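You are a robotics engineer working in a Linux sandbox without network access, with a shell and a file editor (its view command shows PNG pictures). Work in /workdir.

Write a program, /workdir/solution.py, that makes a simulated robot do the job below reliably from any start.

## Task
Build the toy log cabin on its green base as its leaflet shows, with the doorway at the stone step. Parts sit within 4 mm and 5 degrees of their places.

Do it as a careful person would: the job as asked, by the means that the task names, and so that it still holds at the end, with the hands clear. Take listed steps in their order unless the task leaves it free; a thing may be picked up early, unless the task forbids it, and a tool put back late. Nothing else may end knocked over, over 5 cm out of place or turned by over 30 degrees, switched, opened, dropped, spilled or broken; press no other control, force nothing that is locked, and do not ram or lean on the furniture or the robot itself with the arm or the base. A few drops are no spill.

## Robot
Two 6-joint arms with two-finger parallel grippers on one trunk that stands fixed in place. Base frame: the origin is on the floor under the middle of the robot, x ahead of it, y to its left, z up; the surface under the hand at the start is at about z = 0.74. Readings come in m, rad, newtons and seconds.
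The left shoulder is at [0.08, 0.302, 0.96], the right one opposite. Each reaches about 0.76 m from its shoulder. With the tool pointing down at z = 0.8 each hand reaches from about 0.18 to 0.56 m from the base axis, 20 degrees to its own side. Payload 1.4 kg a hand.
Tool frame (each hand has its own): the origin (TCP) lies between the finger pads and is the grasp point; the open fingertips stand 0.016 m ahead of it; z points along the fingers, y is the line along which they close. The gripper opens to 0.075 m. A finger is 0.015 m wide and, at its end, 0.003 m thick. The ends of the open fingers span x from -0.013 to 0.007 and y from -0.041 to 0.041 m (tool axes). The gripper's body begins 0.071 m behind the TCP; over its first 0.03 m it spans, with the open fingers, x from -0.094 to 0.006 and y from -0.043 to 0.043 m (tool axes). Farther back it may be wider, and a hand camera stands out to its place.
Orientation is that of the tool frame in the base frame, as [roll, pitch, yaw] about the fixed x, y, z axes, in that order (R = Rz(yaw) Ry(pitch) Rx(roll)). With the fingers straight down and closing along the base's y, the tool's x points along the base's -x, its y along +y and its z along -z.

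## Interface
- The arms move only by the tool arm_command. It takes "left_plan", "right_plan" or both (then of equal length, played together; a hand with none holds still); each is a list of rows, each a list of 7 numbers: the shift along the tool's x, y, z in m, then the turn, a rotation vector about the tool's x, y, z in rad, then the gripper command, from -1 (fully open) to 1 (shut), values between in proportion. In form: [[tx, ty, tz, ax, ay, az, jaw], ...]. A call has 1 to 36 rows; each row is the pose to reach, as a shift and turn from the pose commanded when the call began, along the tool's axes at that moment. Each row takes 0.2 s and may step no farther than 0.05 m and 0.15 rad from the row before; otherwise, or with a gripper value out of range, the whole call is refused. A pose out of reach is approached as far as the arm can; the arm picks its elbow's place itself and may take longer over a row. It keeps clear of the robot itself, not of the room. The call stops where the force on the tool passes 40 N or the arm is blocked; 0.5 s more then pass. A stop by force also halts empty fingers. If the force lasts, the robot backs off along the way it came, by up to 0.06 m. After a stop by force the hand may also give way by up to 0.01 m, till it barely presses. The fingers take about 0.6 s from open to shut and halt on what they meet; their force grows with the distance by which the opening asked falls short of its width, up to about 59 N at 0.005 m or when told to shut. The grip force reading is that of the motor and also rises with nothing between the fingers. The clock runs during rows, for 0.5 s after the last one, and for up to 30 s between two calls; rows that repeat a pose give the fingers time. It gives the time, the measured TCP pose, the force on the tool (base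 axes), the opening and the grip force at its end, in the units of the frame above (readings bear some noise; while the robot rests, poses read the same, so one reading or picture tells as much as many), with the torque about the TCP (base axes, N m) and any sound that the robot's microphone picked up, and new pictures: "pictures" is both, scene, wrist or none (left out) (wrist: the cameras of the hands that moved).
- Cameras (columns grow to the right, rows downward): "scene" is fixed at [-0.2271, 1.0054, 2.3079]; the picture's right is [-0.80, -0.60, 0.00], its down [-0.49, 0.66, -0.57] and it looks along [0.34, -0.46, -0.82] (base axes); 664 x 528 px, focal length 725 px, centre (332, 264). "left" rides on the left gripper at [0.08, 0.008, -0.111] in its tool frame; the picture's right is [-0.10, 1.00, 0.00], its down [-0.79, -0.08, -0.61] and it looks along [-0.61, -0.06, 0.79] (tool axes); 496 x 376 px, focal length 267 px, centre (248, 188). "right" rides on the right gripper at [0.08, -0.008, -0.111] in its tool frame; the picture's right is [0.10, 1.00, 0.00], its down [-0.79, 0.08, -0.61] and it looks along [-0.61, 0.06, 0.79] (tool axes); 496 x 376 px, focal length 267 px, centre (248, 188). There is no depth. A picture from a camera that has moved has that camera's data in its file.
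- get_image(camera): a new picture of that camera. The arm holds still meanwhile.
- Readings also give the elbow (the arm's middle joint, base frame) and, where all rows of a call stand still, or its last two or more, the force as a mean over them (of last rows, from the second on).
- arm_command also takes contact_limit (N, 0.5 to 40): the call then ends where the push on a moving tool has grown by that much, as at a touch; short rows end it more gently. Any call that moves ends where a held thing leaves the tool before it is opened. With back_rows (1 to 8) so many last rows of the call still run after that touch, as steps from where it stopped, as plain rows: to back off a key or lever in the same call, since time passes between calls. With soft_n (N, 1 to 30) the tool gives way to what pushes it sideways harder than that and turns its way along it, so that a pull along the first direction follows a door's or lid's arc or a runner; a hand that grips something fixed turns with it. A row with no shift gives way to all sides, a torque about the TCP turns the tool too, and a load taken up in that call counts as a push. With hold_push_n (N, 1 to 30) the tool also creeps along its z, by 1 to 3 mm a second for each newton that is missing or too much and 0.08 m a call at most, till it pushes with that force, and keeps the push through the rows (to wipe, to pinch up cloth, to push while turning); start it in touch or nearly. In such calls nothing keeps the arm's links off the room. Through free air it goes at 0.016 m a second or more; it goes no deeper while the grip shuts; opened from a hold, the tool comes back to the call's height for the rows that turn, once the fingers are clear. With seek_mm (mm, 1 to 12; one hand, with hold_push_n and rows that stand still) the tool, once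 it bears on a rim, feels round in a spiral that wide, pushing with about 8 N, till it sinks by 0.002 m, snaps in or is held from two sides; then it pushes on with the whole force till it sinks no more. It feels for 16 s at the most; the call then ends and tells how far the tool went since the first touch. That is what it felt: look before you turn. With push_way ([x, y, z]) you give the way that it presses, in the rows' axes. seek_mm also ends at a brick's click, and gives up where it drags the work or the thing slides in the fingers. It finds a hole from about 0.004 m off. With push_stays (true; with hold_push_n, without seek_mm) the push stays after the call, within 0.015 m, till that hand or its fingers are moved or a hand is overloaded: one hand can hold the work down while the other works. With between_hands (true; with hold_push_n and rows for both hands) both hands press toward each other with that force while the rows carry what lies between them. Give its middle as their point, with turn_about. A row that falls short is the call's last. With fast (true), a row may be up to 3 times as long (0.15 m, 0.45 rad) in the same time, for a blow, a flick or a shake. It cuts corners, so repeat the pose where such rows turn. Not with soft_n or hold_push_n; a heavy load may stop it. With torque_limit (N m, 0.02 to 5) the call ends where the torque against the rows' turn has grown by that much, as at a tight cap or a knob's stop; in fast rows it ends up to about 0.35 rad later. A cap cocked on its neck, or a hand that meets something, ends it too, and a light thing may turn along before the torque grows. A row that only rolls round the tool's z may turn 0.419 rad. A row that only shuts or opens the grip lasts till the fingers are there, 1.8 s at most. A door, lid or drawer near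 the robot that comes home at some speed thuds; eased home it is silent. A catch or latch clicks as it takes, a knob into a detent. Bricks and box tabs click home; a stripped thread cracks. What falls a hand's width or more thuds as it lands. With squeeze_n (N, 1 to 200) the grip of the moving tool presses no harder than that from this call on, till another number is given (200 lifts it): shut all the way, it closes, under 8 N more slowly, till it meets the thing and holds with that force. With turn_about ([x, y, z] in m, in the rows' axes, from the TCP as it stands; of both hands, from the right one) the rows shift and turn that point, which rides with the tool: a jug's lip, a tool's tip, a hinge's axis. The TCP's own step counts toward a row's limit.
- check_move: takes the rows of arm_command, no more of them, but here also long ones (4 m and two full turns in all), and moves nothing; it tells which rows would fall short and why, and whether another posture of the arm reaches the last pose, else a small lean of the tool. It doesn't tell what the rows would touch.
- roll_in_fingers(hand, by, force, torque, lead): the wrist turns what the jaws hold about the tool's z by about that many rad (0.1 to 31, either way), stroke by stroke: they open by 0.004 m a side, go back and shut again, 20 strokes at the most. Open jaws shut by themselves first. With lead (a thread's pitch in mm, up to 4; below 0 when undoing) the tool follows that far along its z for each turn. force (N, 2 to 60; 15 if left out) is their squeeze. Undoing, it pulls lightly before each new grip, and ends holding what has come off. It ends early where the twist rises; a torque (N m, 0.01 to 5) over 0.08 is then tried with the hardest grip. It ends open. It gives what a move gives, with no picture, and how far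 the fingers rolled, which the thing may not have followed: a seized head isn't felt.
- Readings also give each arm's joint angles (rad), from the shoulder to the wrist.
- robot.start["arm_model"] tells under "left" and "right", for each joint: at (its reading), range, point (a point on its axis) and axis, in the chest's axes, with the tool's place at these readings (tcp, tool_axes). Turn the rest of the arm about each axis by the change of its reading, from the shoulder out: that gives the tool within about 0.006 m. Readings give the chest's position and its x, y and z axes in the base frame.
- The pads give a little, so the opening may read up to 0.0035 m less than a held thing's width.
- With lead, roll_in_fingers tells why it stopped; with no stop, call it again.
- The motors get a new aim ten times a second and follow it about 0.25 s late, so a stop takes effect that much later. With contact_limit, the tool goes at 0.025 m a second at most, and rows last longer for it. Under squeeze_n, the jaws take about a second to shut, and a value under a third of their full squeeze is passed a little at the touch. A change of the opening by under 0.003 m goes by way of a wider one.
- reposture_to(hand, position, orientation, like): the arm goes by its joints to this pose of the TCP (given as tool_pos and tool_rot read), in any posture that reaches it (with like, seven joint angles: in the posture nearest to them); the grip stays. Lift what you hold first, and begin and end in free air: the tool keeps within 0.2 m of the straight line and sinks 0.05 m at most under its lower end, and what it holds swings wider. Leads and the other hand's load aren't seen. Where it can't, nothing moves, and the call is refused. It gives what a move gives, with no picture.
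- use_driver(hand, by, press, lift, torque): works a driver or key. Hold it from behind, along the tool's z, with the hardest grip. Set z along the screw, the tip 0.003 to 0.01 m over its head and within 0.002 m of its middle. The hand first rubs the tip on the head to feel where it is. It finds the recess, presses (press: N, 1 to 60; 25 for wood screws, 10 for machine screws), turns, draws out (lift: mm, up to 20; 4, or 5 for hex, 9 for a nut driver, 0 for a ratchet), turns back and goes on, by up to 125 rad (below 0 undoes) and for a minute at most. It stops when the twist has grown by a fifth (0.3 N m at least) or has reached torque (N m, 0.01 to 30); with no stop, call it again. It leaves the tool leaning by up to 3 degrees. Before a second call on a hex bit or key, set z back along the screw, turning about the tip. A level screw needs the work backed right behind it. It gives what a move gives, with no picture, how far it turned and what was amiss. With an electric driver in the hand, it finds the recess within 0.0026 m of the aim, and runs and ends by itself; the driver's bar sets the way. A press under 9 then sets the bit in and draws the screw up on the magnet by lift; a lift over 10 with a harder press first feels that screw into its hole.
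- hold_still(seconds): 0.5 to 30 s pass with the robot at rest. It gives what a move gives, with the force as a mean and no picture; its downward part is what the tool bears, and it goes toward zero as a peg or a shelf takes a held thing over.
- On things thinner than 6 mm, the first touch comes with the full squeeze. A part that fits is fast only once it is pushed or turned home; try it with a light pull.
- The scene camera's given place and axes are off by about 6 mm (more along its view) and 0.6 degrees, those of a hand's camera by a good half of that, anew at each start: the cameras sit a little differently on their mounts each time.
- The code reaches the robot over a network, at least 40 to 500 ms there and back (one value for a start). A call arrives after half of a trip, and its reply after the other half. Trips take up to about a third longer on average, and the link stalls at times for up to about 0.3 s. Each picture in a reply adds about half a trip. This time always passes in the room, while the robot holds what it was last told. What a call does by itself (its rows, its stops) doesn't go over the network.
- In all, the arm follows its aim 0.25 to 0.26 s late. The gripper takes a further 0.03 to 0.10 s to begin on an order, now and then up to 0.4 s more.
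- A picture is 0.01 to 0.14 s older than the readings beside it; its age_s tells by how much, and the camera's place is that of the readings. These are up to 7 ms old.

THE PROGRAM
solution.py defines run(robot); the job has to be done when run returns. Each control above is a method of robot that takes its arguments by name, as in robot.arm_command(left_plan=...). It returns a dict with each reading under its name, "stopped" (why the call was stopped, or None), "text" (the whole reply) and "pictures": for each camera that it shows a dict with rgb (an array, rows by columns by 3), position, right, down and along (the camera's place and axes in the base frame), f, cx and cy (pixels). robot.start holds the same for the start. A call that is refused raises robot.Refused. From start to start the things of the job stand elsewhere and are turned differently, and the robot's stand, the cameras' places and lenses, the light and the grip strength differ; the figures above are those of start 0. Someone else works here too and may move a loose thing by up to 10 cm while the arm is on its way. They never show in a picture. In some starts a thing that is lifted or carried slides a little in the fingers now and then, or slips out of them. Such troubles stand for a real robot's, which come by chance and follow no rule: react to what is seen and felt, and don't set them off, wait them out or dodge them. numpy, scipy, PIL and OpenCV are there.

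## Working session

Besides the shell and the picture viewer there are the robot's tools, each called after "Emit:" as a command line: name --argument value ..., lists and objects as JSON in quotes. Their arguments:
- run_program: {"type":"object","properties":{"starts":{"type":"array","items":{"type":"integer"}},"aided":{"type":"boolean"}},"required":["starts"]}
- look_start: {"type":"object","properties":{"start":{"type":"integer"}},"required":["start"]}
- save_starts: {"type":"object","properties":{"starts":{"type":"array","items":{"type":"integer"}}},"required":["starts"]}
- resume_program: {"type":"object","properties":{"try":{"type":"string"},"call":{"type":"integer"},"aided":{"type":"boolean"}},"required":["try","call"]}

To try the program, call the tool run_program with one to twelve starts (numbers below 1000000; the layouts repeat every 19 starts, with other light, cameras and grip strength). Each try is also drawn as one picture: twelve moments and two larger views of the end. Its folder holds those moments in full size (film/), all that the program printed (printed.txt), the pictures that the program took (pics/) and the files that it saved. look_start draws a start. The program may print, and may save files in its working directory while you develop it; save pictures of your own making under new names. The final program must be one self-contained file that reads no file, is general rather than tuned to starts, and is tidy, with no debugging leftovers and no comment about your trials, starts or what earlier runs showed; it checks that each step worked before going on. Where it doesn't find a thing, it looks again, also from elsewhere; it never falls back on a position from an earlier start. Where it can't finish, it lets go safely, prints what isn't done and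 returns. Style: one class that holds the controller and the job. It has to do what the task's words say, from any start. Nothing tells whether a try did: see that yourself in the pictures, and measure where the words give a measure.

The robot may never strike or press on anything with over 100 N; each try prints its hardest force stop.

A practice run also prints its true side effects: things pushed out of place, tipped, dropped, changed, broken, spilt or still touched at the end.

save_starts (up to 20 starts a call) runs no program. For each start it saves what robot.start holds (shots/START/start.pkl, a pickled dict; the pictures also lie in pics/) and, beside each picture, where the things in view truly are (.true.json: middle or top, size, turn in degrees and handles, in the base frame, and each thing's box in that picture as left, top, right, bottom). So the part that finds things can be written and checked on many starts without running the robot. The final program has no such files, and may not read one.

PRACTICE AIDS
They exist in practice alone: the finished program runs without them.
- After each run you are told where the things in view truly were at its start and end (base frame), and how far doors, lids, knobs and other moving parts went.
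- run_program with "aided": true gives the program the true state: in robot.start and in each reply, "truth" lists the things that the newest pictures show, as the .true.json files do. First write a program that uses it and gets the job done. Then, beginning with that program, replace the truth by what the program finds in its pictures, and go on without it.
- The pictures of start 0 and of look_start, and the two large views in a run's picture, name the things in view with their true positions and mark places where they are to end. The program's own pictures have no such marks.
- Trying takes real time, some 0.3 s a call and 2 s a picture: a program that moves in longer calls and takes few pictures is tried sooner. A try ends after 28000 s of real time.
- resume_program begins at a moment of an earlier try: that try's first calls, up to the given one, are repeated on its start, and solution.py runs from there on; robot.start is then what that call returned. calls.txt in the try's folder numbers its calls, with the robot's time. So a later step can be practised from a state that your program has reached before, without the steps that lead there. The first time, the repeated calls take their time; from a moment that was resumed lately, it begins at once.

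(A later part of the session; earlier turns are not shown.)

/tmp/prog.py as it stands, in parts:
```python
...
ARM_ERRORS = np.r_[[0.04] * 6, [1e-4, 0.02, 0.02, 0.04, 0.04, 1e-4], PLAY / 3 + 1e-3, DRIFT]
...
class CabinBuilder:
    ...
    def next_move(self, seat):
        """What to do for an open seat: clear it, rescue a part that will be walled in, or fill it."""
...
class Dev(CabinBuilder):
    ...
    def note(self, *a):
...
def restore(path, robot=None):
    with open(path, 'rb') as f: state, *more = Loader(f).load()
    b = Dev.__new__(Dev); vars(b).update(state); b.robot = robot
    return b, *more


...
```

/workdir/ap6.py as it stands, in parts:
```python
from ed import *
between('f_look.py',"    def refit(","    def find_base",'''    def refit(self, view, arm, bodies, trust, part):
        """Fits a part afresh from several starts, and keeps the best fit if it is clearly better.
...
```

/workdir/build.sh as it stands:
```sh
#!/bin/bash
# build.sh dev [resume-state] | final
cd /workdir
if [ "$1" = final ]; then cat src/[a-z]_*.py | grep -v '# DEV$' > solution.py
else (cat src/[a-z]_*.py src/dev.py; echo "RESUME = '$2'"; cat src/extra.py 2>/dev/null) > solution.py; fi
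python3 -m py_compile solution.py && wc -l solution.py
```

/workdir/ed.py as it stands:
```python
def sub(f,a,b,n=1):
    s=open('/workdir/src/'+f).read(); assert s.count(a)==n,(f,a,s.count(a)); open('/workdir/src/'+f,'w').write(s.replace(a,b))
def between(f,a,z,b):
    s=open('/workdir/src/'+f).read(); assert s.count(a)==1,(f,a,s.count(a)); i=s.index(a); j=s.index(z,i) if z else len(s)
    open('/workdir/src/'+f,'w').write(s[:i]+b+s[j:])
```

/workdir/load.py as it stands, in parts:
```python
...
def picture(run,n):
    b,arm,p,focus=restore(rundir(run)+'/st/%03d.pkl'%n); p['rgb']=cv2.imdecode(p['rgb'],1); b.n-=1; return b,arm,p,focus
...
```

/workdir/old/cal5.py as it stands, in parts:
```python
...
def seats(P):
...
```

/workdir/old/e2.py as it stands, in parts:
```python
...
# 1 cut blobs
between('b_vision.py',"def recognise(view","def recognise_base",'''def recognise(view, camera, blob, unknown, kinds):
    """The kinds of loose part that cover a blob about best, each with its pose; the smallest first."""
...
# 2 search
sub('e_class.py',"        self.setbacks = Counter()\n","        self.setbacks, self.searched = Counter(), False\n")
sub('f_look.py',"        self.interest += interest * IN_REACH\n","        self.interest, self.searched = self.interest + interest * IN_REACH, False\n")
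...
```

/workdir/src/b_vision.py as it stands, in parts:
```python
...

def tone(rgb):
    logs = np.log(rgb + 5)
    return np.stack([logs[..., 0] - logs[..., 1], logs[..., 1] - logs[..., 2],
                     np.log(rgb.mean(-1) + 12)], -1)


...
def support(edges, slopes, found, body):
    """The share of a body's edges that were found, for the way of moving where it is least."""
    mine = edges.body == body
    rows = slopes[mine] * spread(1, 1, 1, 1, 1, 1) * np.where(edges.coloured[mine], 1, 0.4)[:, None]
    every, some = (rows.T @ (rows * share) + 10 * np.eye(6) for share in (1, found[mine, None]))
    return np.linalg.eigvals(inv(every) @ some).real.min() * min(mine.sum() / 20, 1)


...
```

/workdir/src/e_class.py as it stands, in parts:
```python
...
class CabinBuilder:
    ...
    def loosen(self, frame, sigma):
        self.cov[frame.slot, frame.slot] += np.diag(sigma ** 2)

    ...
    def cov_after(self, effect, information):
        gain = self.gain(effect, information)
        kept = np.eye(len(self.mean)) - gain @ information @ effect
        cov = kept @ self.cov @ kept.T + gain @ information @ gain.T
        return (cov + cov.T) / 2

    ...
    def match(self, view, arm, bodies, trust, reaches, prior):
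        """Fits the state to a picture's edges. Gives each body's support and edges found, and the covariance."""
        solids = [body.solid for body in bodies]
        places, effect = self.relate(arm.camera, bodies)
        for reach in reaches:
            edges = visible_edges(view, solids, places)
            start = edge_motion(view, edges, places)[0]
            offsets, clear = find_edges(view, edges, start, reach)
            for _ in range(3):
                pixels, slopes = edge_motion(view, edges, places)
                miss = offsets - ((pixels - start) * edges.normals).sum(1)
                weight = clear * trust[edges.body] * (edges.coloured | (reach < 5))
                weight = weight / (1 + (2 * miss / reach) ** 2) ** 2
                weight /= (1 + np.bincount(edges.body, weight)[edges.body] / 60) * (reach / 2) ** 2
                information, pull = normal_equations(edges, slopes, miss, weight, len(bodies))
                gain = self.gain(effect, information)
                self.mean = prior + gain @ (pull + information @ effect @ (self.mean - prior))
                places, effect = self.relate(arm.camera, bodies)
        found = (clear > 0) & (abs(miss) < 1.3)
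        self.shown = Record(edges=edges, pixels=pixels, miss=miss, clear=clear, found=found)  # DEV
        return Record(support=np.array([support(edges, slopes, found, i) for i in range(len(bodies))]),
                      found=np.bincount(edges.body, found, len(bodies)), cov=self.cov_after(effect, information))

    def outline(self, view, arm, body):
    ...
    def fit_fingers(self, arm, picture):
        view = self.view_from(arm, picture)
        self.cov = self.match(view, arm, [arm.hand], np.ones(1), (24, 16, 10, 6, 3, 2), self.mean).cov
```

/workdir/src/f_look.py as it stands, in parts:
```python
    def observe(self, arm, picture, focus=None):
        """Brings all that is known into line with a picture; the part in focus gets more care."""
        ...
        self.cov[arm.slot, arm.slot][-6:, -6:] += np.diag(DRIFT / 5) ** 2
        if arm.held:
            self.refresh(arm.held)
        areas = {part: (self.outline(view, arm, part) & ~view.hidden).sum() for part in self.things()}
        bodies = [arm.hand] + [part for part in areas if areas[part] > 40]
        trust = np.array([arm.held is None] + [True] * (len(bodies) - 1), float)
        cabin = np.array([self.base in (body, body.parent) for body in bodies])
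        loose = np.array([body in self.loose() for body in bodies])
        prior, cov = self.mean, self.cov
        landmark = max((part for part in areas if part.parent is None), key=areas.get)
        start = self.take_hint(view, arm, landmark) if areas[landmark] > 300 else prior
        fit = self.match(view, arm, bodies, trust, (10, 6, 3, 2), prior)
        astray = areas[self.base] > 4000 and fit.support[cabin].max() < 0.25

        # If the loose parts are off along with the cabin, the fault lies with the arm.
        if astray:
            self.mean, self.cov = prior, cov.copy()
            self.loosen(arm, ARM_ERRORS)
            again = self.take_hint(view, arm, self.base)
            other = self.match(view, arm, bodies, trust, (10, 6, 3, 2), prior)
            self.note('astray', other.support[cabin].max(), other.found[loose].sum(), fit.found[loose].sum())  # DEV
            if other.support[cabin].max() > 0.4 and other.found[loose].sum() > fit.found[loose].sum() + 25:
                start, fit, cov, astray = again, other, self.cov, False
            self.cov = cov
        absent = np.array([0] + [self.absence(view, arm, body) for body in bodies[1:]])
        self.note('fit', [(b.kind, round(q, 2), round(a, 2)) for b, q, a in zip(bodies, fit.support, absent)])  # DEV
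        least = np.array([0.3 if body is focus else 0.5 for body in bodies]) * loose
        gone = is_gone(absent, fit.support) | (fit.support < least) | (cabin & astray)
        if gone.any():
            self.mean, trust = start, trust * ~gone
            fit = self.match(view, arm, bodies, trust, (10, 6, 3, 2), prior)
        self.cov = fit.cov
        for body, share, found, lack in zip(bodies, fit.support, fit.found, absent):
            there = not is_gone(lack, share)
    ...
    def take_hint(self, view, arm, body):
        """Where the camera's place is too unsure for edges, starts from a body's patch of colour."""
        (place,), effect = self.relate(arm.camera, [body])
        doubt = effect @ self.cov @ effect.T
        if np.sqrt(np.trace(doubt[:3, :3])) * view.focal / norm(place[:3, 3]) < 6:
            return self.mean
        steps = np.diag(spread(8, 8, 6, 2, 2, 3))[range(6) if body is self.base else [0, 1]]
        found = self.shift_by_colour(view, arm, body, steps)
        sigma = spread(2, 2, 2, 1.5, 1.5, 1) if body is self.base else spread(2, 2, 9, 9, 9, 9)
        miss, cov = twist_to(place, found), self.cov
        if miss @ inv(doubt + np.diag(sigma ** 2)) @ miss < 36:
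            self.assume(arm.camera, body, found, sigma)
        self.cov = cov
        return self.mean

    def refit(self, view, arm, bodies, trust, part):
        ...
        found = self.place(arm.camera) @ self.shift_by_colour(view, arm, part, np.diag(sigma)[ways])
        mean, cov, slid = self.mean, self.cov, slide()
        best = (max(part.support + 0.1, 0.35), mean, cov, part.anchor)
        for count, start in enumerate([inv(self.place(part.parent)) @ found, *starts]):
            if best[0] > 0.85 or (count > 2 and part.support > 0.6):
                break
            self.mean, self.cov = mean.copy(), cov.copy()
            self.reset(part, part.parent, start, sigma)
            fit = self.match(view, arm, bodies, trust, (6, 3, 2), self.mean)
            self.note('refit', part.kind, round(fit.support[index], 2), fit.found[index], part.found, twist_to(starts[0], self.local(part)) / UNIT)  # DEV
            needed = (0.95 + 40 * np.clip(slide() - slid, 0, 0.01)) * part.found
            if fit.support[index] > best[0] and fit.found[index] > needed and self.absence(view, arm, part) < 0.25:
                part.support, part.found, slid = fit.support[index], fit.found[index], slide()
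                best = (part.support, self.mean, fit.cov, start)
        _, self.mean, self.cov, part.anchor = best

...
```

```bash
cd /workdir && cat > t.py <<'EOF'
from ed import *
between('f_look.py', "        prior, cov = self.mean, self.cov\n        landmark", "        absent = np.array([0] + [", '''        prior, cov = self.mean, self.cov
        landmark = max((part for part in areas if part.parent is None), key=areas.get)
        start = self.take_hint(view, arm, landmark) if areas[landmark] > 300 else prior
        fit = self.match(view, arm, bodies, trust, REACHES, prior)
        astray = areas[self.base] > 4000 and fit.support[cabin].max() < 0.25

        # If the loose parts are off along with the cabin, the fault lies with the arm.
        if astray:
            self.mean, self.cov = prior, cov.copy()
            self.loosen(arm, ARM_ERRORS)
            hint = self.take_hint(view, arm, self.base)
            other = self.match(view, arm, bodies, trust, REACHES, prior)
            self.note('astray', other.support[cabin].max(), other.found[loose].sum(), fit.found[loose].sum())  # DEV
            if other.support[cabin].max() > 0.4 and other.found[loose].sum() > fit.found[loose].sum() + 25:
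                start, fit, cov, astray = hint, other, self.cov, False
            self.mean, self.cov = fit.mean, cov

''')
sub('f_look.py', "(10, 6, 3, 2)", "REACHES")
sub('f_look.py', "trust, (6, 3, 2), self.mean", "trust, REACHES[1:], self.mean")
sub('f_look.py', '''"""Where the camera's place is too unsure for edges, starts from a body's patch of colour."""''',
 '''"""Where the camera's place is too unsure for edges, moves the state by a body's patch of colour. Gives it."""''')
sub('e_class.py', "(24, 16, 10, 6, 3, 2)", "(24, 16, *REACHES)")
sub('e_class.py', '''                      found=np.bincount(edges.body, found, len(bodies)), cov=self.cov_after(effect, information))''',
'''                      found=np.bincount(edges.body, found, len(bodies)),
                      mean=self.mean, cov=self.cov_after(effect, information))''')
sub('b_vision.py', "\n\n\ndef tone(rgb):", "\nREACHES = (10, 6, 3, 2)\n\n\ndef tone(rgb):")
EOF
python3 t.py; cat > t.py <<'EOF'
from load import *
np.set_printoptions(precision=3)
for n in (4,5,23):
    b,arm,p,f=picture('025_start2001',n)
    b.observe(arm,p,f); print(arm.name,b.mean[arm.slot][:6])
b,=restore('runs/025_start2002/st/seat14_c387.pkl')
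m=b.next_move(b.seats[14]); print(m.cost,m.grip.label,m.arm.name)
EOF
python3 t.py; . ./seg.sh; seg 025_start2003 349 425 "plan|lower|aim|seated|centre"; seg 025_start2004 331 369 "plan|lower|aim|seated|centre";  seg 025_start2003 844 1060 "plan|lower|aim|seated"
```

```text
c0 p4 fit han:0.66 bas:0.77 lon:0.54 lon:0.97 chi:0.0
c0 p4 new ridge beam 0.95 1.0 0
c0 p4 seen right 0.4s [24.009  6.435 -2.457 -2.926  4.151  4.653]
right [-0.031 -0.001  0.025  0.059  0.014  0.04 ]
c0 p5 astray 0.7976938312282733 228.0 29.0
c0 p5 fit han:0.74 bas:0.8 med:0.94 med:0.99
c0 p5 seen right 0.3s [  5.311 -11.366  17.576   5.48    3.043   2.373]
right [-0.038  0.025 -0.011  0.076  0.007  0.053]
c0 p23 astray 0.9532732726515842 105.0 342.0
c0 p23 fit han:0.17 bas:0.14 med:0.98 gab:0.99 fal:0.92 med:0.65 gab:0.96
c0 p23 refit base 0.56 63.0 7.0 [  1.186 -18.776   0.002  -0.      0.001   2.021]
c0 p23 refit base 0.18 32.0 63.0 [ 0.806 -1.573  0.001 -0.     0.     1.765]
c0 p23 refit base 0.07 2.0 63.0 [-3.874 -2.094  0.    -0.     0.     0.442]
c0 p23 refit base 0.18 33.0 63.0 [ 0.797 -1.601  0.    -0.    -0.     1.797]
c0 p23 new roof panel 0.97 0.98 0
c0 p23 new roof panel 0.97 0.94 0
c0 p23 seen right 0.9s [ 0.658 -0.927  3.395  0.728  0.714  0.079]
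right [ 0.017 -0.016  0.004  0.079  0.006  0.063]
3.7982852887751384 (0, 22.2, 90, -20, 0, 0) left
c349 p168 plan ridge beam left 0.0 [0.537, 0.173] (-14, 0, 0, 0, 0, 0) seat 14
c367 p175 lower [0.593, 0.661] [-8.6  0.8  9.3  0.   2.8 -0.5] 0.82
c367 p175 aim 0 [0.593, 0.661] [0.0, -0.25]
c380 p179 lower [-0.276, 0.375] [-8.6  1.   8.6  1.1  4.1 -0.6] 0.92
c389 p182 lower [0.597, 0.28] [ 0.9  1.2  5.  -1.6  0.7 -0. ] 0.64
c389 p182 aim 1 [0.597, 0.03] [-0.75, -0.25]
c406 p187 lower [0.695, 0.182] [ 1.2  0.   1.2 -3.7  0.5  0. ] 0.68
c406 p187 centre [ 2.5  0.  -0.   0.  -0.  -1.1]
c408 p188 centre [ 1.9 -0.6 -0.   0.  -0.  -0.6]
c410 p189 centre [ 1.5 -0.8 -0.   0.  -0.  -0.3]
c414 p191 seated ridge beam [-2.4  1.2 -0.1 -0.5  0.2 -0.2] [0.034, -0.296] 0.97
c415 p192 seated ridge beam [-2.5  1.4 -0.4  0.1 -0.  -0.2] [-0.38, -0.315] 0.86
c415 p192 plan roof panel right 0.3 [0.461, -0.213] (0, 0, 90, 20, 0, 0) seat 15
c425 p196 plan roof panel right 0.3 [0.446, -0.195] (0, 0, 90, 20, 0, 0) seat 15
c331 p161 plan ridge beam left 0.0 [0.39, 0.44] (-14, 0, 0, 0, 0, 0) seat 14
c347 p167 lower [0.46, -0.073] [-11.9   0.3   7.    1.    3.5  -0.5] 0.79
c356 p170 lower [-0.476, -0.085] [-1.  -0.1  3.   0.   0.5  0.1] 0.85
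c356 p170 aim 1 [-0.476, -0.085] [0.75, 0.0]
c364 p173 lower [0.439, -0.139] [ 0.4  0.   2.6 -0.6  0.3 -0.1] 0.83
c364 p173 centre [-1.8 -0.4 -0.   0.  -0.   0.5]
c366 p174 centre [-0.7 -0.6 -0.   0.  -0.   0.3]
c368 p175 seated ridge beam [ 0.7  0.9 -0.3 -0.4  0.5 -0.2] [0.243, -0.697] 0.96
c369 p176 seated ridge beam [ 0.5  1.3 -0.9 -0.1 -0.4 -0.4] [-1.203, -0.498] 0.82
c369 p176 plan roof panel left 1.6 [0.425, -0.148] (0, 0, 90, 40, 0, 0) seat 15
c844 p327 plan chimney left 2.0 [0.43, 0.001] (0, 0, 0, 0, 0, 0) seat 17
c856 p332 lower [0.232, 0.407] [-0.7 -0.2  7.8 -2.1  2.4  1.4] 0.92
c863 p334 lower [-0.085, -0.302] [-0.3 -0.3  0.8 -0.8  0.5  0.8] 0.87
c871 p338 seated roof panel [ 1.8  2.5  1.1  0.4 -0.1  0.1] [-0.198, -0.346] 0.81
c871 p338 seated roof panel [ 2.4  2.4 -1.4 -0.  -0.2  0.4] [-0.263, 0.334] 0.74
c871 p338 seated chimney [-1.9 -1.4  0.3 -0.1  0.1  0.3] [0.6] 0.91
c872 p339 seated roof panel [ 2.3  2.2  1.8  0.7 -0.2 -0.1] [0.422, 0.486] 0.85
c872 p339 seated roof panel [ 2.6  2.7 -1.6  0.2 -0.   0.2] [-0.364, -0.03] 0.94
c872 p339 seated chimney [-1.9 -1.8  0.1 -0.2 -0.   0.4] [0.4] 0.92
c873 p340 seated roof panel [ 2.6  2.8 -1.6  0.1 -0.   0.2] [-0.364, 0.009] 0.88
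c873 p340 plan chimney left 5.4 [0.285, -0.017] (0, 0, 0, 0, 0, 0) [0.43, -0.0]
c883 p345 lower [-0.024, -0.439] [ 0.6 -0.7  0.3 -0.1 -0.6 -0.1] 0.78
c885 p346 plan roof panel right 0.3 [0.321, -0.02] (0, 0, 90, 20, 0, 0) seat 15
c898 p351 lower [-0.078, 0.064] [-0.6  3.   2.6  2.3  0.1 -0.1] 0.94
c898 p351 aim 0 [-0.078, 0.064] [0.0, -0.25]
c909 p355 lower [0.244, -0.302] [ 0.1  2.4  3.   3.2  0.2 -0.2] 0.93
c917 p359 seated roof panel [ 1.6  2.2 -1.5 -0.3  0.1  0.2] [-0.085, -0.064] 0.8
c917 p359 plan chimney left 2.0 [0.431, -0.0] (0, 0, 0, 0, 0, 0) seat 17
c938 p365 lower [0.504, -0.191] [-0.7 -0.8  6.8 -2.   2.6  2.3] 0.89
c943 p367 lower [0.187, 0.168] [ 0.2  0.1  1.4 -0.8 -0.  -0.3] 0.89
c951 p371 seated roof panel [1.9 2.4 1.2 0.5 0.1 0.1] [0.053, -0.26] 0.87
c951 p371 seated roof panel [ 2.1  2.3 -1.3 -0.  -0.1  0.2] [-0.097, 0.207] 0.77
c951 p371 seated chimney [-1.9 -2.2  0.2  0.1 -0.1  0.4] [0.4] 0.85
c952 p372 seated roof panel [ 2.1  2.3  1.9  0.6 -0.2 -0.1] [0.5, 0.631] 0.8
c952 p372 seated roof panel [ 2.   2.7 -1.6  0.1  0.1  0.1] [-0.171, -0.066] 0.9
c952 p372 seated chimney [-1.7 -2.7  0.2  0.3  0.1  0.4] [0.4] 0.93
c953 p373 seated roof panel [ 2.   2.9 -1.6  0.   0.   0.1] [-0.268, -0.091] 0.88
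c953 p373 plan chimney left 5.4 [0.285, -0.017] (0, 0, 0, 0, 0, 0) [0.43, -0.0]
c963 p378 lower [-1.217, -1.062] [-1.2 -0.6 -1.3  0.6 -1.1 -0.1] 0.96
c965 p379 plan roof panel right 0.3 [0.321, -0.021] (0, 0, 90, 20, 0, 0) seat 15
c988 p385 lower [0.126, -0.744] [-0.4  2.2  2.9  2.7  0.1 -0.3] 0.93
c988 p385 aim 0 [0.126, -0.744] [0.0, 0.5]
c1005 p389 lower [-0.006, -0.256] [ 0.4  1.9  2.9  2.8  0.1 -0.4] 0.92
c1013 p393 seated roof panel [ 1.   2.3 -1.6 -0.4  0.1  0.1] [-0.174, -0.055] 0.87
c1013 p393 plan chimney left 2.0 [0.428, -0.001] (0, 0, 0, 0, 0, 0) seat 17
c1027 p398 lower [0.478, -0.25] [-0.3 -0.8  8.5 -2.8  1.8 -0.8] 0.82
c1045 p401 lower [0.147, 0.184] [-0.  -0.1  1.  -2.8  2.4 -0.4] 0.81
c1053 p405 seated roof panel [1.9 1.8 1.  0.3 0.1 0.3] [0.027, -0.388] 0.85
c1053 p405 seated roof panel [ 1.2  2.1 -1.  -0.2  0.   0.3] [0.216, 0.425] 0.77
c1053 p405 seated chimney [-2.3 -2.2  0.2  0.1 -0.1  0.6] [0.3] 0.89
c1054 p406 seated roof panel [ 2.2  1.6  1.7  0.5 -0.   0.1] [0.521, 0.347] 0.8
c1054 p406 seated roof panel [ 1.   2.3 -1.3 -0.   0.1  0.1] [0.086, 0.066] 0.88
c1054 p406 seated chimney [-2.2 -2.5  0.3  0.1 -0.2  1. ] [0.5] 0.92
```

```bash
cd /workdir && for r in runs/022* runs/025_start2004; do echo $r; grep "seated ridge" $r/log.txt | tail -1; grep " seated " $r/log.txt | tail -3; done | cut -c1-110; rm -rf runs/025_start200[134]/st runs/022*/st; ./build.sh dev; rm -rf src_026; cp -r src src_026
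```

```text
runs/022_start1027
c330 p143 seated ridge beam [-0.4  0.7 -0.2 -0.7  0.6  0.2] [0.331, -0.73] 0.75
c456 p190 seated roof panel [-0.3 -0.   0.8 -1.1 -1.  -0.2] [-0.182, 1.096] 0.65
c456 p190 seated roof panel [ 1.6 -0.4 -0.8  0.   0.6 -0.5] [-0.26, -0.652] 0.73
c456 p190 seated chimney [ 1.1  0.8 -0.5  1.4  0.8 -0.4] [0.1] 0.85
runs/022_start57
c293 p137 seated ridge beam [-0.1  0.9 -0.8 -0.1 -0.1  0.3] [-0.837, -0.58] 0.91
c392 p176 seated roof panel [-1.6  1.7 -0.5  0.3  0.1  0.1] [0.59, 0.546] 0.78
c392 p176 seated chimney [-0.7 -1.7  0.8  0.2 -0.2 -1.4] [0.8] 0.91
c392 p176 seated roof panel [ 1.1 -1.5  0.5 -0.1 -0.2  0.4] [-0.319, 0.206] 0.84
runs/022_start60
c641 p260 seated ridge beam [ 1.2 -1.6 -1.6  0.5 -0.3 -0.2] [-1.491, -0.883] 0.72
c745 p297 seated roof panel [-0.1 -1.7 -0.8  0.6 -0.5  0. ] [0.255, 0.744] 0.66
c745 p297 seated roof panel [ 0.3 -1.5  0.5 -0.3  0.3  0.5] [0.063, -0.172] 0.91
c745 p297 seated chimney [-0.4 -0.6 -0.1  0.  -0.4  0. ] [0.3] 0.84
runs/022_start61
c378 p167 seated ridge beam [-0.3 -1.  -0.1 -0.3 -0.2  0. ] [-0.262, 0.18] 0.84
c457 p208 seated roof panel [-0.5  0.7 -0.   0.3  0.3  0.1] [0.403, 0.054] 0.94
c457 p208 seated roof panel [ 0.8  0.1  0.3 -0.2  0.1  0.2] [0.259, 0.301] 0.77
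c457 p208 seated chimney [ 0.2 -0.1  0.1 -0.5  0.2 -0.3] [0.4] 0.88
runs/022_start63
c348 p155 seated ridge beam [-0.2  0.2  0.1  0.3  0.6 -0.3] [0.673, -0.559] 0.7
c453 p196 seated roof panel [-0.8  1.7 -0.1 -0.  -0.1  0.2] [0.09, 0.626] 0.9
c453 p196 seated roof panel [-1.8  0.6  1.8  1.   0.4  0.5] [2.015, 1.069] 0.75
c453 p196 seated chimney [-0.2  0.1 -0.6 -1.   1.4 -0.1] [-0.4] 0.86
runs/022_start64
c355 p152 seated ridge beam [-0.2 -0.  -1.  -0.6 -0.2 -0.3] [-1.12, -0.799] 0.88
c449 p193 seated roof panel [-0.9 -1.   0.8 -0.2 -0.  -0. ] [0.452, 0.604] 0.58
c449 p193 seated roof panel [ 0.   0.9 -0.3  0.4 -0.2 -0.2] [-0.07, 0.348] 0.86
c449 p193 seated chimney [ 0.4  0.4 -0.8  1.6 -0.2 -1.1] [-0.4] 0.96
runs/025_start2004
c369 p176 seated ridge beam [ 0.5  1.3 -0.9 -0.1 -0.4 -0.4] [-1.203, -0.498] 0.82
c491 p217 seated roof panel [-1.2  0.5  0.3  0.1 -0.2 -0.2] [0.093, 0.547] 0.6
c491 p217 seated roof panel [-1.1  0.4  0.1  0.1 -0.2 -0.1] [0.062, 0.346] 0.85
c492 p218 seated chimney [ 0.2  0.2 -3.3  3.4  1.6  0.5] [-3.] 0.4
2107 solution.py
```

Emit:
run_program --starts '[72,73,74,75,76,77,78,79,80,81,82,83]'

```text
start 72: the program ran to its end; ended at 1007 s after 449 calls; force stops 0; side effects: none; picture: runs/026_start72/film.png
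truly, at the start (base frame, m): cabin base middle [0.462, -0.08, 0.756], turned -2.0 degrees; short log middle [0.362, 0.367, 0.75], turned -45.0 degrees; short log middle [0.407, 0.278, 0.75], turned -86.0 degrees; long log middle [0.353, 0.23, 0.75], turned 84.0 degrees; medium log middle [0.408, -0.244, 0.75], turned 11.0 degrees; medium log middle [0.424, -0.295, 0.75], turned -1.0 degrees; short log middle [0.559, 0.223, 0.75], turned 70.0 degrees; short log middle [0.494, 0.313, 0.75], turned -112.0 degrees; long log middle [0.454, 0.124, 0.75], turned -96.0 degrees; medium log middle [0.428, -0.37, 0.75], turned 1.0 degrees; medium log middle [0.433, -0.412, 0.75], turned -1.0 degrees; long log middle [0.505, 0.177, 0.75], turned -93.0 degrees; long log middle [0.624, 0.149, 0.75], turned -84.0 degrees; gable middle [0.491, -0.459, 0.765], turned -99.0 degrees; roof panel middle [0.567, -0.315, 0.749], turned -88.0 degrees; gable middle [0.572, -0.584, 0.765], turned 50.0 degrees
truly, at the end (base frame, m): cabin base middle [0.462, -0.08, 0.756], turned -2.0 degrees; short log middle [0.406, -0.106, 0.792], turned 177.0 degrees; short log middle [0.515, -0.113, 0.772], turned 177.0 degrees; long log middle [0.465, -0.029, 0.811], turned -3.0 degrees; medium log middle [0.517, -0.072, 0.782], turned 87.0 degrees; medium log middle [0.408, -0.067, 0.782], turned 88.0 degrees; short log middle [0.406, -0.107, 0.772], turned -2.0 degrees; short log middle [0.516, -0.111, 0.792], turned 177.0 degrees; long log middle [0.464, -0.03, 0.772], turned 177.0 degrees; medium log middle [0.518, -0.071, 0.802], turned 87.0 degrees; medium log middle [0.408, -0.066, 0.802], turned 87.0 degrees; long log middle [0.465, -0.029, 0.792], turned 177.0 degrees; long log middle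 [0.461, -0.109, 0.811], turned -3.0 degrees; gable middle [0.519, -0.072, 0.837], turned -3.0 degrees; roof panel middle [0.464, -0.031, 0.847], turned -2.0 degrees; gable middle [0.408, -0.067, 0.837], turned 178.0 degrees
pictures 199 calls 449 clock 1007.1 real 1301 parts 18

start 73: the program ran to its end; ended at 1337 s after 630 calls; force stops 0; side effects: none; picture: runs/026_start73/film.png
truly, at the start (base frame, m): cabin base middle [0.504, -0.015, 0.756], turned -4.0 degrees; short log middle [0.317, 0.291, 0.75], turned -29.0 degrees; short log middle [0.312, 0.394, 0.75], turned -143.0 degrees; long log middle [0.329, 0.16, 0.75], turned -81.0 degrees; medium log middle [0.408, -0.177, 0.75], turned 4.0 degrees; medium log middle [0.394, -0.222, 0.75], turned -4.0 degrees; short log middle [0.507, 0.375, 0.75], turned 173.0 degrees; short log middle [0.591, 0.415, 0.75], turned -178.0 degrees; long log middle [0.382, 0.262, 0.75], turned 91.0 degrees; medium log middle [0.414, -0.289, 0.75], turned -13.0 degrees; medium log middle [0.371, -0.351, 0.75], turned 10.0 degrees; long log middle [0.447, 0.213, 0.75], turned -84.0 degrees; long log middle [0.5, 0.246, 0.75], turned -83.0 degrees; gable middle [0.511, -0.56, 0.765], turned -118.0 degrees; roof panel middle [0.537, -0.257, 0.749], turned -92.0 degrees; gable middle [0.369, -0.433, 0.765], turned -92.0 degrees
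truly, at the end (base frame, m): cabin base middle [0.504, -0.015, 0.756], turned -4.0 degrees; short log middle [0.446, -0.04, 0.792], turned 176.0 degrees; short log middle [0.447, -0.041, 0.772], turned 176.0 degrees; long log middle [0.507, 0.035, 0.792], turned -4.0 degrees; medium log middle [0.559, -0.009, 0.782], turned 86.0 degrees; medium log middle [0.449, -0.001, 0.782], turned 86.0 degrees; short log middle [0.557, -0.048, 0.772], turned 176.0 degrees; short log middle [0.556, -0.049, 0.792], turned 176.0 degrees; long log middle [0.507, 0.035, 0.772], turned -3.0 degrees; medium log middle [0.558, -0.009, 0.802], turned 86.0 degrees; medium log middle [0.448, 0.0, 0.802], turned 85.0 degrees; long log middle [0.506, 0.035, 0.811], turned -4.0 degrees; long log middle [0.5, -0.045, 0.811], turned -4.0 degrees; gable middle [0.56, -0.008, 0.837], turned -4.0 degrees; roof panel middle [0.508, 0.034, 0.847], turned -4.0 degrees; gable middle [0.45, 0.0, 0.837], turned -4.0 degrees
pictures 236 calls 630 clock 1336.5 real 1682 parts 18

start 74: the program ran to its end; ended at 934 s after 413 calls; force stops 0; side effects: none; picture: runs/026_start74/film.png
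truly, at the start (base frame, m): cabin base middle [0.323, 0.012, 0.756], turned -73.0 degrees; short log middle [0.241, 0.411, 0.75], turned 141.0 degrees; short log middle [0.245, 0.504, 0.75], turned 35.0 degrees; long log middle [0.225, 0.248, 0.75], turned -98.0 degrees; medium log middle [0.283, -0.15, 0.75], turned 1.0 degrees; medium log middle [0.302, -0.22, 0.75], turned 0.0 degrees; short log middle [0.361, 0.422, 0.75], turned 120.0 degrees; short log middle [0.565, 0.281, 0.75], turned 53.0 degrees; long log middle [0.292, 0.26, 0.75], turned -94.0 degrees; medium log middle [0.266, -0.266, 0.75], turned -2.0 degrees; medium log middle [0.294, -0.322, 0.75], turned -8.0 degrees; long log middle [0.35, 0.279, 0.75], turned -80.0 degrees; long log middle [0.419, 0.263, 0.75], turned -90.0 degrees; gable middle [0.343, -0.438, 0.765], turned -25.0 degrees; roof panel middle [0.426, -0.245, 0.749], turned -85.0 degrees; gable middle [0.255, -0.455, 0.765], turned -172.0 degrees
truly, at the end (base frame, m): cabin base middle [0.323, 0.012, 0.756], turned -73.0 degrees; short log middle [0.311, -0.049, 0.772], turned -73.0 degrees; long log middle [0.37, 0.026, 0.772], turned 107.0 degrees; long log middle [0.37, 0.026, 0.792], turned 107.0 degrees; gable middle [0.348, -0.036, 0.837], turned -73.0 degrees; roof panel middle [0.368, 0.028, 0.847], turned -72.0 degrees; gable middle [0.314, 0.069, 0.837], turned -73.0 degrees; roof panel middle [0.294, 0.005, 0.847], turned 108.0 degrees; ridge beam middle [0.332, 0.016, 0.864], turned -73.0 degrees; chimney middle [0.332, 0.017, 0.885], turned -72.0 degrees
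pictures 173 calls 413 clock 933.7 real 1137 parts 18

start 75: the program ran to its end; ended at 1923 s after 1056 calls; force stops 0; side effects: none; picture: runs/026_start75/film.png
truly, at the start (base frame, m): cabin base middle [0.397, -0.071, 0.756], turned 175.0 degrees; short log middle [0.244, 0.322, 0.75], turned -9.0 degrees; short log middle [0.33, 0.332, 0.75], turned 104.0 degrees; long log middle [0.286, 0.142, 0.75], turned -97.0 degrees; medium log middle [0.326, -0.231, 0.75], turned -8.0 degrees; medium log middle [0.315, -0.294, 0.75], turned 0.0 degrees; short log middle [0.513, 0.306, 0.75], turned 136.0 degrees; short log middle [0.593, 0.229, 0.75], turned -60.0 degrees; long log middle [0.346, 0.15, 0.75], turned -92.0 degrees; medium log middle [0.333, -0.342, 0.75], turned 9.0 degrees; medium log middle [0.354, -0.443, 0.75], turned -6.0 degrees; long log middle [0.403, 0.165, 0.75], turned -93.0 degrees; long log middle [0.469, 0.136, 0.75], turned -102.0 degrees; gable middle [0.454, -0.551, 0.765], turned 178.0 degrees; roof panel middle [0.49, -0.356, 0.749], turned -84.0 degrees; gable middle [0.333, -0.516, 0.765], turned -81.0 degrees
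truly, at the end (base frame, m): cabin base middle [0.397, -0.071, 0.756], turned 175.0 degrees; short log middle [0.346, -0.035, 0.792], turned -5.0 degrees; short log middle [0.345, -0.035, 0.772], turned -5.0 degrees; long log middle [0.393, -0.12, 0.772], turned 175.0 degrees; medium log middle [0.452, -0.085, 0.782], turned 85.0 degrees; medium log middle [0.343, -0.075, 0.802], turned 85.0 degrees; long log middle [0.395, -0.12, 0.811], turned -5.0 degrees; medium log middle [0.342, -0.075, 0.782], turned 85.0 degrees; medium log middle [0.453, -0.085, 0.802], turned 85.0 degrees; long log middle [0.394, -0.12, 0.792], turned -5.0 degrees; long log middle [0.402, -0.04, 0.811], turned 175.0 degrees; gable middle [0.454, -0.085, 0.837], turned -5.0 degrees; roof panel middle [0.402, -0.042, 0.847], turned -5.0 degrees; gable middle [0.344, -0.075, 0.837], turned -5.0 degrees; roof panel middle [0.395, -0.119, 0.847], turned 175.0 degrees; ridge beam middle [0.4, -0.08, 0.864], turned -5.0 degrees
pictures 387 calls 1056 clock 1923.0 real 2912 parts 18

start 76: the program ran to its end; ended at 851 s after 422 calls; force stops 0; side effects: none; picture: runs/026_start76/film.png
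truly, at the start (base frame, m): cabin base middle [0.345, 0.111, 0.756], turned 86.0 degrees; short log middle [0.348, 0.514, 0.75], turned -112.0 degrees; short log middle [0.283, 0.512, 0.75], turned -173.0 degrees; long log middle [0.301, 0.356, 0.75], turned -87.0 degrees; medium log middle [0.315, -0.046, 0.75], turned -6.0 degrees; medium log middle [0.338, -0.116, 0.75], turned 2.0 degrees; short log middle [0.406, 0.543, 0.75], turned -103.0 degrees; short log middle [0.488, 0.508, 0.75], turned -114.0 degrees; long log middle [0.351, 0.351, 0.75], turned -91.0 degrees; medium log middle [0.358, -0.158, 0.75], turned -1.0 degrees; medium log middle [0.301, -0.239, 0.75], turned 9.0 degrees; long log middle [0.403, 0.346, 0.75], turned -95.0 degrees; long log middle [0.501, 0.353, 0.75], turned -102.0 degrees; gable middle [0.349, -0.294, 0.765], turned -98.0 degrees; roof panel middle [0.57, -0.181, 0.749], turned -129.0 degrees; gable middle [0.333, -0.392, 0.765], turned 68.0 degrees
truly, at the end (base frame, m): cabin base middle [0.345, 0.111, 0.756], turned 86.0 degrees; gable middle [0.338, 0.167, 0.837], turned 85.0 degrees; roof panel middle [0.295, 0.115, 0.847], turned 85.0 degrees; gable middle [0.329, 0.057, 0.837], turned 85.0 degrees; roof panel middle [0.372, 0.108, 0.847], turned 85.0 degrees; ridge beam middle [0.334, 0.112, 0.864], turned -95.0 degrees; chimney middle [0.334, 0.112, 0.885], turned 170.0 degrees
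pictures 189 calls 422 clock 851.4 real 1118 parts 18

start 77: the program ran to its end; ended at 1017 s after 469 calls; force stops 0; side effects: none; picture: runs/026_start77/film.png
truly, at the start (base frame, m): cabin base middle [0.422, -0.024, 0.756], turned 161.0 degrees; short log middle [0.337, 0.471, 0.75], turned -150.0 degrees; short log middle [0.419, 0.469, 0.75], turned -144.0 degrees; long log middle [0.325, 0.287, 0.75], turned -108.0 degrees; medium log middle [0.379, -0.196, 0.75], turned -12.0 degrees; medium log middle [0.372, -0.264, 0.75], turned 5.0 degrees; short log middle [0.532, 0.359, 0.75], turned -179.0 degrees; short log middle [0.587, 0.47, 0.75], turned -140.0 degrees; long log middle [0.396, 0.2, 0.75], turned -92.0 degrees; medium log middle [0.395, -0.314, 0.75], turned 2.0 degrees; medium log middle [0.432, -0.363, 0.75], turned -5.0 degrees; long log middle [0.452, 0.2, 0.75], turned -89.0 degrees; long log middle [0.543, 0.214, 0.75], turned -83.0 degrees; gable middle [0.524, -0.495, 0.765], turned -105.0 degrees; roof panel middle [0.562, -0.256, 0.749], turned -91.0 degrees; gable middle [0.382, -0.517, 0.765], turned 32.0 degrees
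truly, at the end (base frame, m): cabin base middle [0.422, -0.024, 0.756], turned 161.0 degrees; short log middle [0.483, -0.014, 0.772], turned -19.0 degrees; long log middle [0.432, 0.005, 0.811], turned 161.0 degrees; medium log middle [0.471, -0.051, 0.782], turned 72.0 degrees; medium log middle [0.366, -0.016, 0.782], turned 72.0 degrees; short log middle [0.379, 0.022, 0.772], turned -18.0 degrees; short log middle [0.38, 0.022, 0.792], turned 162.0 degrees; long log middle [0.406, -0.071, 0.811], turned -19.0 degrees; medium log middle [0.47, -0.052, 0.802], turned 71.0 degrees; medium log middle [0.366, -0.015, 0.802], turned 71.0 degrees; long log middle [0.407, -0.071, 0.772], turned 161.0 degrees; long log middle [0.405, -0.071, 0.792], turned -19.0 degrees; gable middle [0.471, -0.051, 0.837], turned -19.0 degrees; roof panel middle [0.432, 0.004, 0.847], turned -19.0 degrees; gable middle [0.366, -0.015, 0.837], turned 160.0 degrees; roof panel middle [0.406, -0.069, 0.847], turned -19.0 degrees
pictures 202 calls 469 clock 1017.2 real 1287 parts 18

start 78: the program ran to its end; ended at 1171 s after 465 calls; force stops 0; side effects: none; picture: runs/026_start78/film.png
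truly, at the start (base frame, m): cabin base middle [0.465, 0.015, 0.756], turned -90.0 degrees; short log middle [0.341, 0.412, 0.75], turned 56.0 degrees; short log middle [0.399, 0.526, 0.75], turned 36.0 degrees; long log middle [0.335, 0.243, 0.75], turned 86.0 degrees; medium log middle [0.386, -0.145, 0.75], turned 10.0 degrees; medium log middle [0.37, -0.213, 0.75], turned 3.0 degrees; short log middle [0.431, 0.385, 0.75], turned 27.0 degrees; short log middle [0.643, 0.354, 0.75], turned -170.0 degrees; long log middle [0.398, 0.248, 0.75], turned -87.0 degrees; medium log middle [0.366, -0.261, 0.75], turned 5.0 degrees; medium log middle [0.383, -0.312, 0.75], turned -1.0 degrees; long log middle [0.456, 0.239, 0.75], turned -86.0 degrees; long log middle [0.546, 0.278, 0.75], turned -89.0 degrees; gable middle [0.465, -0.372, 0.765], turned -82.0 degrees; roof panel middle [0.521, -0.206, 0.749], turned -103.0 degrees; gable middle [0.612, -0.434, 0.765], turned -96.0 degrees
truly, at the end (base frame, m): cabin base middle [0.465, 0.015, 0.756], turned -90.0 degrees; short log middle [0.435, -0.039, 0.772], turned 90.0 degrees; short log middle [0.434, -0.04, 0.792], turned -91.0 degrees; long log middle [0.434, 0.014, 0.811], turned -90.0 degrees; medium log middle [0.474, 0.07, 0.782], turned 0.0 degrees; medium log middle [0.474, -0.039, 0.782], turned 0.0 degrees; short log middle [0.434, 0.07, 0.772], turned -90.0 degrees; short log middle [0.435, 0.069, 0.792], turned 90.0 degrees; long log middle [0.515, 0.015, 0.792], turned 90.0 degrees; medium log middle [0.474, -0.04, 0.802], turned 0.0 degrees; medium log middle [0.475, 0.069, 0.802], turned 0.0 degrees; long log middle [0.514, 0.015, 0.811], turned -90.0 degrees; long log middle [0.515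, 0.016, 0.772], turned -90.0 degrees; gable middle [0.473, 0.07, 0.837], turned -90.0 degrees; roof panel middle [0.512, 0.015, 0.847], turned -90.0 degrees; gable middle [0.474, -0.041, 0.837], turned -90.0 degrees
pictures 211 calls 465 clock 1170.6 real 1342 parts 18

start 79: the program ran to its end; ended at 1369 s after 517 calls; force stops 0; side effects: none; picture: runs/026_start79/film.png
truly, at the start (base frame, m): cabin base middle [0.447, -0.019, 0.756], turned -97.0 degrees; short log middle [0.384, 0.445, 0.75], turned 72.0 degrees; short log middle [0.315, 0.369, 0.75], turned -63.0 degrees; long log middle [0.341, 0.229, 0.75], turned -89.0 degrees; medium log middle [0.401, -0.197, 0.75], turned 6.0 degrees; medium log middle [0.365, -0.255, 0.75], turned 4.0 degrees; short log middle [0.579, 0.448, 0.75], turned 108.0 degrees; short log middle [0.603, 0.346, 0.75], turned 134.0 degrees; long log middle [0.395, 0.216, 0.75], turned -98.0 degrees; medium log middle [0.415, -0.309, 0.75], turned 8.0 degrees; medium log middle [0.386, -0.367, 0.75], turned 10.0 degrees; long log middle [0.451, 0.241, 0.75], turned -83.0 degrees; long log middle [0.565, 0.257, 0.75], turned -26.0 degrees; gable middle [0.371, -0.432, 0.765], turned -78.0 degrees; roof panel middle [0.63, -0.432, 0.749], turned -71.0 degrees; gable middle [0.354, -0.55, 0.765], turned 26.0 degrees
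truly, at the end (base frame, m): cabin base middle [0.447, -0.019, 0.756], turned -97.0 degrees; short log middle [0.424, 0.039, 0.772], turned 83.0 degrees; short log middle [0.41, -0.069, 0.772], turned -97.0 degrees; long log middle [0.417, -0.015, 0.811], turned 83.0 degrees; medium log middle [0.463, 0.034, 0.782], turned -7.0 degrees; medium log middle [0.451, -0.075, 0.802], turned -7.0 degrees; short log middle [0.424, 0.038, 0.792], turned 83.0 degrees; short log middle [0.412, -0.069, 0.792], turned 83.0 degrees; long log middle [0.496, -0.025, 0.772], turned -97.0 degrees; medium log middle [0.451, -0.075, 0.782], turned -7.0 degrees; medium log middle [0.464, 0.034, 0.802], turned -7.0 degrees; long log middle [0.497, -0.025, 0.792], turned -96.0 degrees; long log middle [0.497, -0.024, 0.811], turned -97.0 degrees; gable middle [0.465, 0.035, 0.837], turned -97.0 degrees; roof panel middle [0.496, -0.025, 0.847], turned -97.0 degrees; gable middle [0.451, -0.074, 0.837], turned 83.0 degrees
pictures 248 calls 517 clock 1368.9 real 1537 parts 18

start 80: the program ran to its end; ended at 980 s after 424 calls; force stops 0; side effects: none; picture: runs/026_start80/film.png
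truly, at the start (base frame, m): cabin base middle [0.473, -0.102, 0.756], turned -83.0 degrees; short log middle [0.408, 0.301, 0.75], turned -138.0 degrees; short log middle [0.416, 0.414, 0.75], turned 112.0 degrees; long log middle [0.327, 0.195, 0.75], turned -92.0 degrees; medium log middle [0.39, -0.251, 0.75], turned 3.0 degrees; medium log middle [0.402, -0.315, 0.75], turned -2.0 degrees; short log middle [0.642, 0.341, 0.75], turned 100.0 degrees; long log middle [0.4, 0.129, 0.75], turned -80.0 degrees; medium log middle [0.396, -0.364, 0.75], turned -4.0 degrees; medium log middle [0.388, -0.41, 0.75], turned -3.0 degrees; long log middle [0.469, 0.121, 0.75], turned -96.0 degrees; long log middle [0.558, 0.167, 0.75], turned 89.0 degrees; gable middle [0.376, -0.47, 0.765], turned 83.0 degrees; roof panel middle [0.535, -0.325, 0.749], turned -87.0 degrees; gable middle [0.447, -0.575, 0.765], turned -109.0 degrees; roof panel middle [0.699, -0.385, 0.749], turned 11.0 degrees
truly, at the end (base frame, m): cabin base middle [0.473, -0.102, 0.756], turned -83.0 degrees; short log middle [0.437, -0.05, 0.772], turned -84.0 degrees; short log middle [0.45, -0.16, 0.792], turned 97.0 degrees; long log middle [0.523, -0.095, 0.792], turned -83.0 degrees; medium log middle [0.477, -0.046, 0.802], turned 7.0 degrees; medium log middle [0.49, -0.155, 0.782], turned 7.0 degrees; short log middle [0.45, -0.16, 0.772], turned 97.0 degrees; short log middle [0.437, -0.05, 0.792], turned 96.0 degrees; long log middle [0.522, -0.096, 0.772], turned -83.0 degrees; medium log middle [0.476, -0.045, 0.782], turned 6.0 degrees; medium log middle [0.489, -0.155, 0.802], turned 7.0 degrees; long log middle [0.523, -0.095, 0.811], turned -84.0 degrees; long log middle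 [0.443, -0.104, 0.811], turned 97.0 degrees; gable middle [0.49, -0.154, 0.837], turned 97.0 degrees; roof panel middle [0.522, -0.095, 0.847], turned -83.0 degrees; gable middle [0.477, -0.045, 0.837], turned -83.0 degrees
pictures 185 calls 424 clock 980.2 real 1238 parts 18

start 81: the program ran to its end; ended at 984 s after 426 calls; force stops 0; side effects: none; picture: runs/026_start81/film.png
truly, at the start (base frame, m): cabin base middle [0.399, 0.023, 0.756], turned -84.0 degrees; short log middle [0.3, 0.503, 0.75], turned -159.0 degrees; short log middle [0.422, 0.373, 0.75], turned -147.0 degrees; long log middle [0.29, 0.27, 0.75], turned -81.0 degrees; medium log middle [0.321, -0.14, 0.75], turned 8.0 degrees; medium log middle [0.332, -0.214, 0.75], turned 0.0 degrees; short log middle [0.341, 0.442, 0.75], turned -34.0 degrees; short log middle [0.526, 0.42, 0.75], turned -63.0 degrees; long log middle [0.345, 0.273, 0.75], turned -93.0 degrees; medium log middle [0.334, -0.264, 0.75], turned 4.0 degrees; medium log middle [0.322, -0.316, 0.75], turned -3.0 degrees; long log middle [0.504, 0.276, 0.75], turned -92.0 degrees; long log middle [0.421, 0.241, 0.75], turned -80.0 degrees; gable middle [0.388, -0.359, 0.765], turned 89.0 degrees; roof panel middle [0.465, -0.224, 0.749], turned -84.0 degrees; gable middle [0.308, -0.479, 0.765], turned -33.0 degrees
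truly, at the end (base frame, m): cabin base middle [0.399, 0.023, 0.756], turned -84.0 degrees; short log middle [0.364, 0.075, 0.772], turned 96.0 degrees; long log middle [0.451, 0.027, 0.811], turned 95.0 degrees; medium log middle [0.415, -0.031, 0.782], turned 5.0 degrees; medium log middle [0.415, -0.031, 0.802], turned 6.0 degrees; short log middle [0.374, -0.034, 0.772], turned -85.0 degrees; short log middle [0.365, 0.074, 0.792], turned -84.0 degrees; long log middle [0.449, 0.028, 0.792], turned 95.0 degrees; medium log middle [0.404, 0.078, 0.782], turned 6.0 degrees; medium log middle [0.405, 0.078, 0.802], turned 5.0 degrees; long log middle [0.449, 0.028, 0.772], turned 96.0 degrees; long log middle [0.371, 0.02, 0.811], turned 95.0 degrees; gable middle [0.406, 0.08, 0.837], turned 95.0 degrees; roof panel middle [0.45, 0.028, 0.847], turned -85.0 degrees; gable middle [0.416, -0.03, 0.837], turned 95.0 degrees; roof panel middle [0.373, 0.02, 0.847], turned -85.0 degrees
pictures 183 calls 426 clock 983.6 real 1245 parts 18

start 82: the program ran to its end; ended at 2234 s after 1246 calls; force stops 0; side effects: none; picture: runs/026_start82/film.png
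truly, at the start (base frame, m): cabin base middle [0.514, -0.03, 0.756], turned 106.0 degrees; short log middle [0.398, 0.397, 0.75], turned 64.0 degrees; short log middle [0.362, 0.293, 0.75], turned -71.0 degrees; long log middle [0.335, 0.068, 0.75], turned -93.0 degrees; medium log middle [0.439, -0.196, 0.75], turned -3.0 degrees; medium log middle [0.433, -0.258, 0.75], turned 0.0 degrees; short log middle [0.463, 0.392, 0.75], turned -61.0 degrees; short log middle [0.624, 0.402, 0.75], turned -79.0 degrees; long log middle [0.416, 0.202, 0.75], turned 95.0 degrees; medium log middle [0.402, -0.296, 0.75], turned 1.0 degrees; medium log middle [0.426, -0.378, 0.75], turned 10.0 degrees; long log middle [0.483, 0.199, 0.75], turned -87.0 degrees; long log middle [0.567, 0.238, 0.75], turned -100.0 degrees; gable middle [0.459, -0.55, 0.765], turned -58.0 degrees; roof panel middle [0.562, -0.292, 0.749], turned -93.0 degrees; gable middle [0.531, -0.465, 0.765], turned -86.0 degrees
truly, at the end (base frame, m): cabin base middle [0.514, -0.03, 0.756], turned 106.0 degrees; short log middle [0.528, 0.032, 0.772], turned 106.0 degrees; short log middle [0.558, -0.074, 0.772], turned -74.0 degrees; long log middle [0.466, -0.045, 0.772], turned -74.0 degrees; medium log middle [0.519, -0.086, 0.782], turned 17.0 degrees; medium log middle [0.521, -0.087, 0.802], turned 17.0 degrees; short log middle [0.558, -0.074, 0.792], turned -72.0 degrees; short log middle [0.528, 0.032, 0.792], turned -72.0 degrees; long log middle [0.467, -0.046, 0.792], turned 106.0 degrees; medium log middle [0.49, 0.019, 0.802], turned 18.0 degrees; medium log middle [0.49, 0.02, 0.782], turned 18.0 degrees; long log middle [0.544, -0.022, 0.812], turned -74.0 degrees; long log middle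 [0.466, -0.044, 0.817], turned -74.0 degrees; gable middle [0.459, -0.55, 0.765], turned -58.0 degrees; roof panel middle [0.562, -0.292, 0.749], turned -93.0 degrees; gable middle [0.531, -0.465, 0.765], turned -86.0 degrees
Not finished: a long log could not be seated. Not in place: long log, gable, gable, ridge beam, roof panel, roof panel, chimney
pictures 493 calls 1246 clock 2234.1 real 3258 parts 18

start 83: the program ran to its end; ended at 1201 s after 598 calls; force stops 0; side effects: none; picture: runs/026_start83/film.png
truly, at the start (base frame, m): cabin base middle [0.413, 0.0, 0.756], turned 90.0 degrees; short log middle [0.353, 0.501, 0.75], turned 136.0 degrees; short log middle [0.393, 0.419, 0.75], turned -115.0 degrees; long log middle [0.345, 0.276, 0.75], turned 92.0 degrees; medium log middle [0.436, -0.165, 0.75], turned -1.0 degrees; medium log middle [0.382, -0.214, 0.75], turned 3.0 degrees; short log middle [0.564, 0.394, 0.75], turned 161.0 degrees; short log middle [0.578, 0.501, 0.75], turned -139.0 degrees; long log middle [0.403, 0.222, 0.75], turned -84.0 degrees; medium log middle [0.374, -0.26, 0.75], turned -177.0 degrees; medium log middle [0.413, -0.319, 0.75], turned 9.0 degrees; long log middle [0.557, 0.241, 0.75], turned -82.0 degrees; long log middle [0.452, 0.282, 0.75], turned -87.0 degrees; gable middle [0.621, -0.341, 0.765], turned -91.0 degrees; roof panel middle [0.57, -0.225, 0.749], turned 81.0 degrees; gable middle [0.453, -0.383, 0.765], turned 92.0 degrees
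truly, at the end (base frame, m): cabin base middle [0.413, 0.0, 0.756], turned 90.0 degrees; short log middle [0.442, -0.055, 0.772], turned 90.0 degrees; long log middle [0.362, 0.001, 0.792], turned -91.0 degrees; medium log middle [0.402, -0.055, 0.802], turned 0.0 degrees; short log middle [0.442, -0.054, 0.792], turned 89.0 degrees; long log middle [0.442, -0.001, 0.811], turned 89.0 degrees; medium log middle [0.404, 0.055, 0.782], turned 179.0 degrees; medium log middle [0.402, -0.055, 0.782], turned 0.0 degrees; long log middle [0.363, 0.0, 0.772], turned 89.0 degrees; long log middle [0.362, -0.001, 0.811], turned 89.0 degrees; gable middle [0.401, -0.057, 0.837], turned -91.0 degrees; roof panel middle [0.363, 0.0, 0.847], turned 89.0 degrees; gable middle [0.402, 0.054, 0.837], turned 89.0 degrees; roof panel middle [0.44, -0.001, 0.847], turned -91.0 degrees; ridge beam middle [0.402, -0.001, 0.864], turned 89.0 degrees; chimney middle [0.402, -0.001, 0.885], turned -89.0 degrees
pictures 238 calls 598 clock 1200.6 real 1598 parts 18
```

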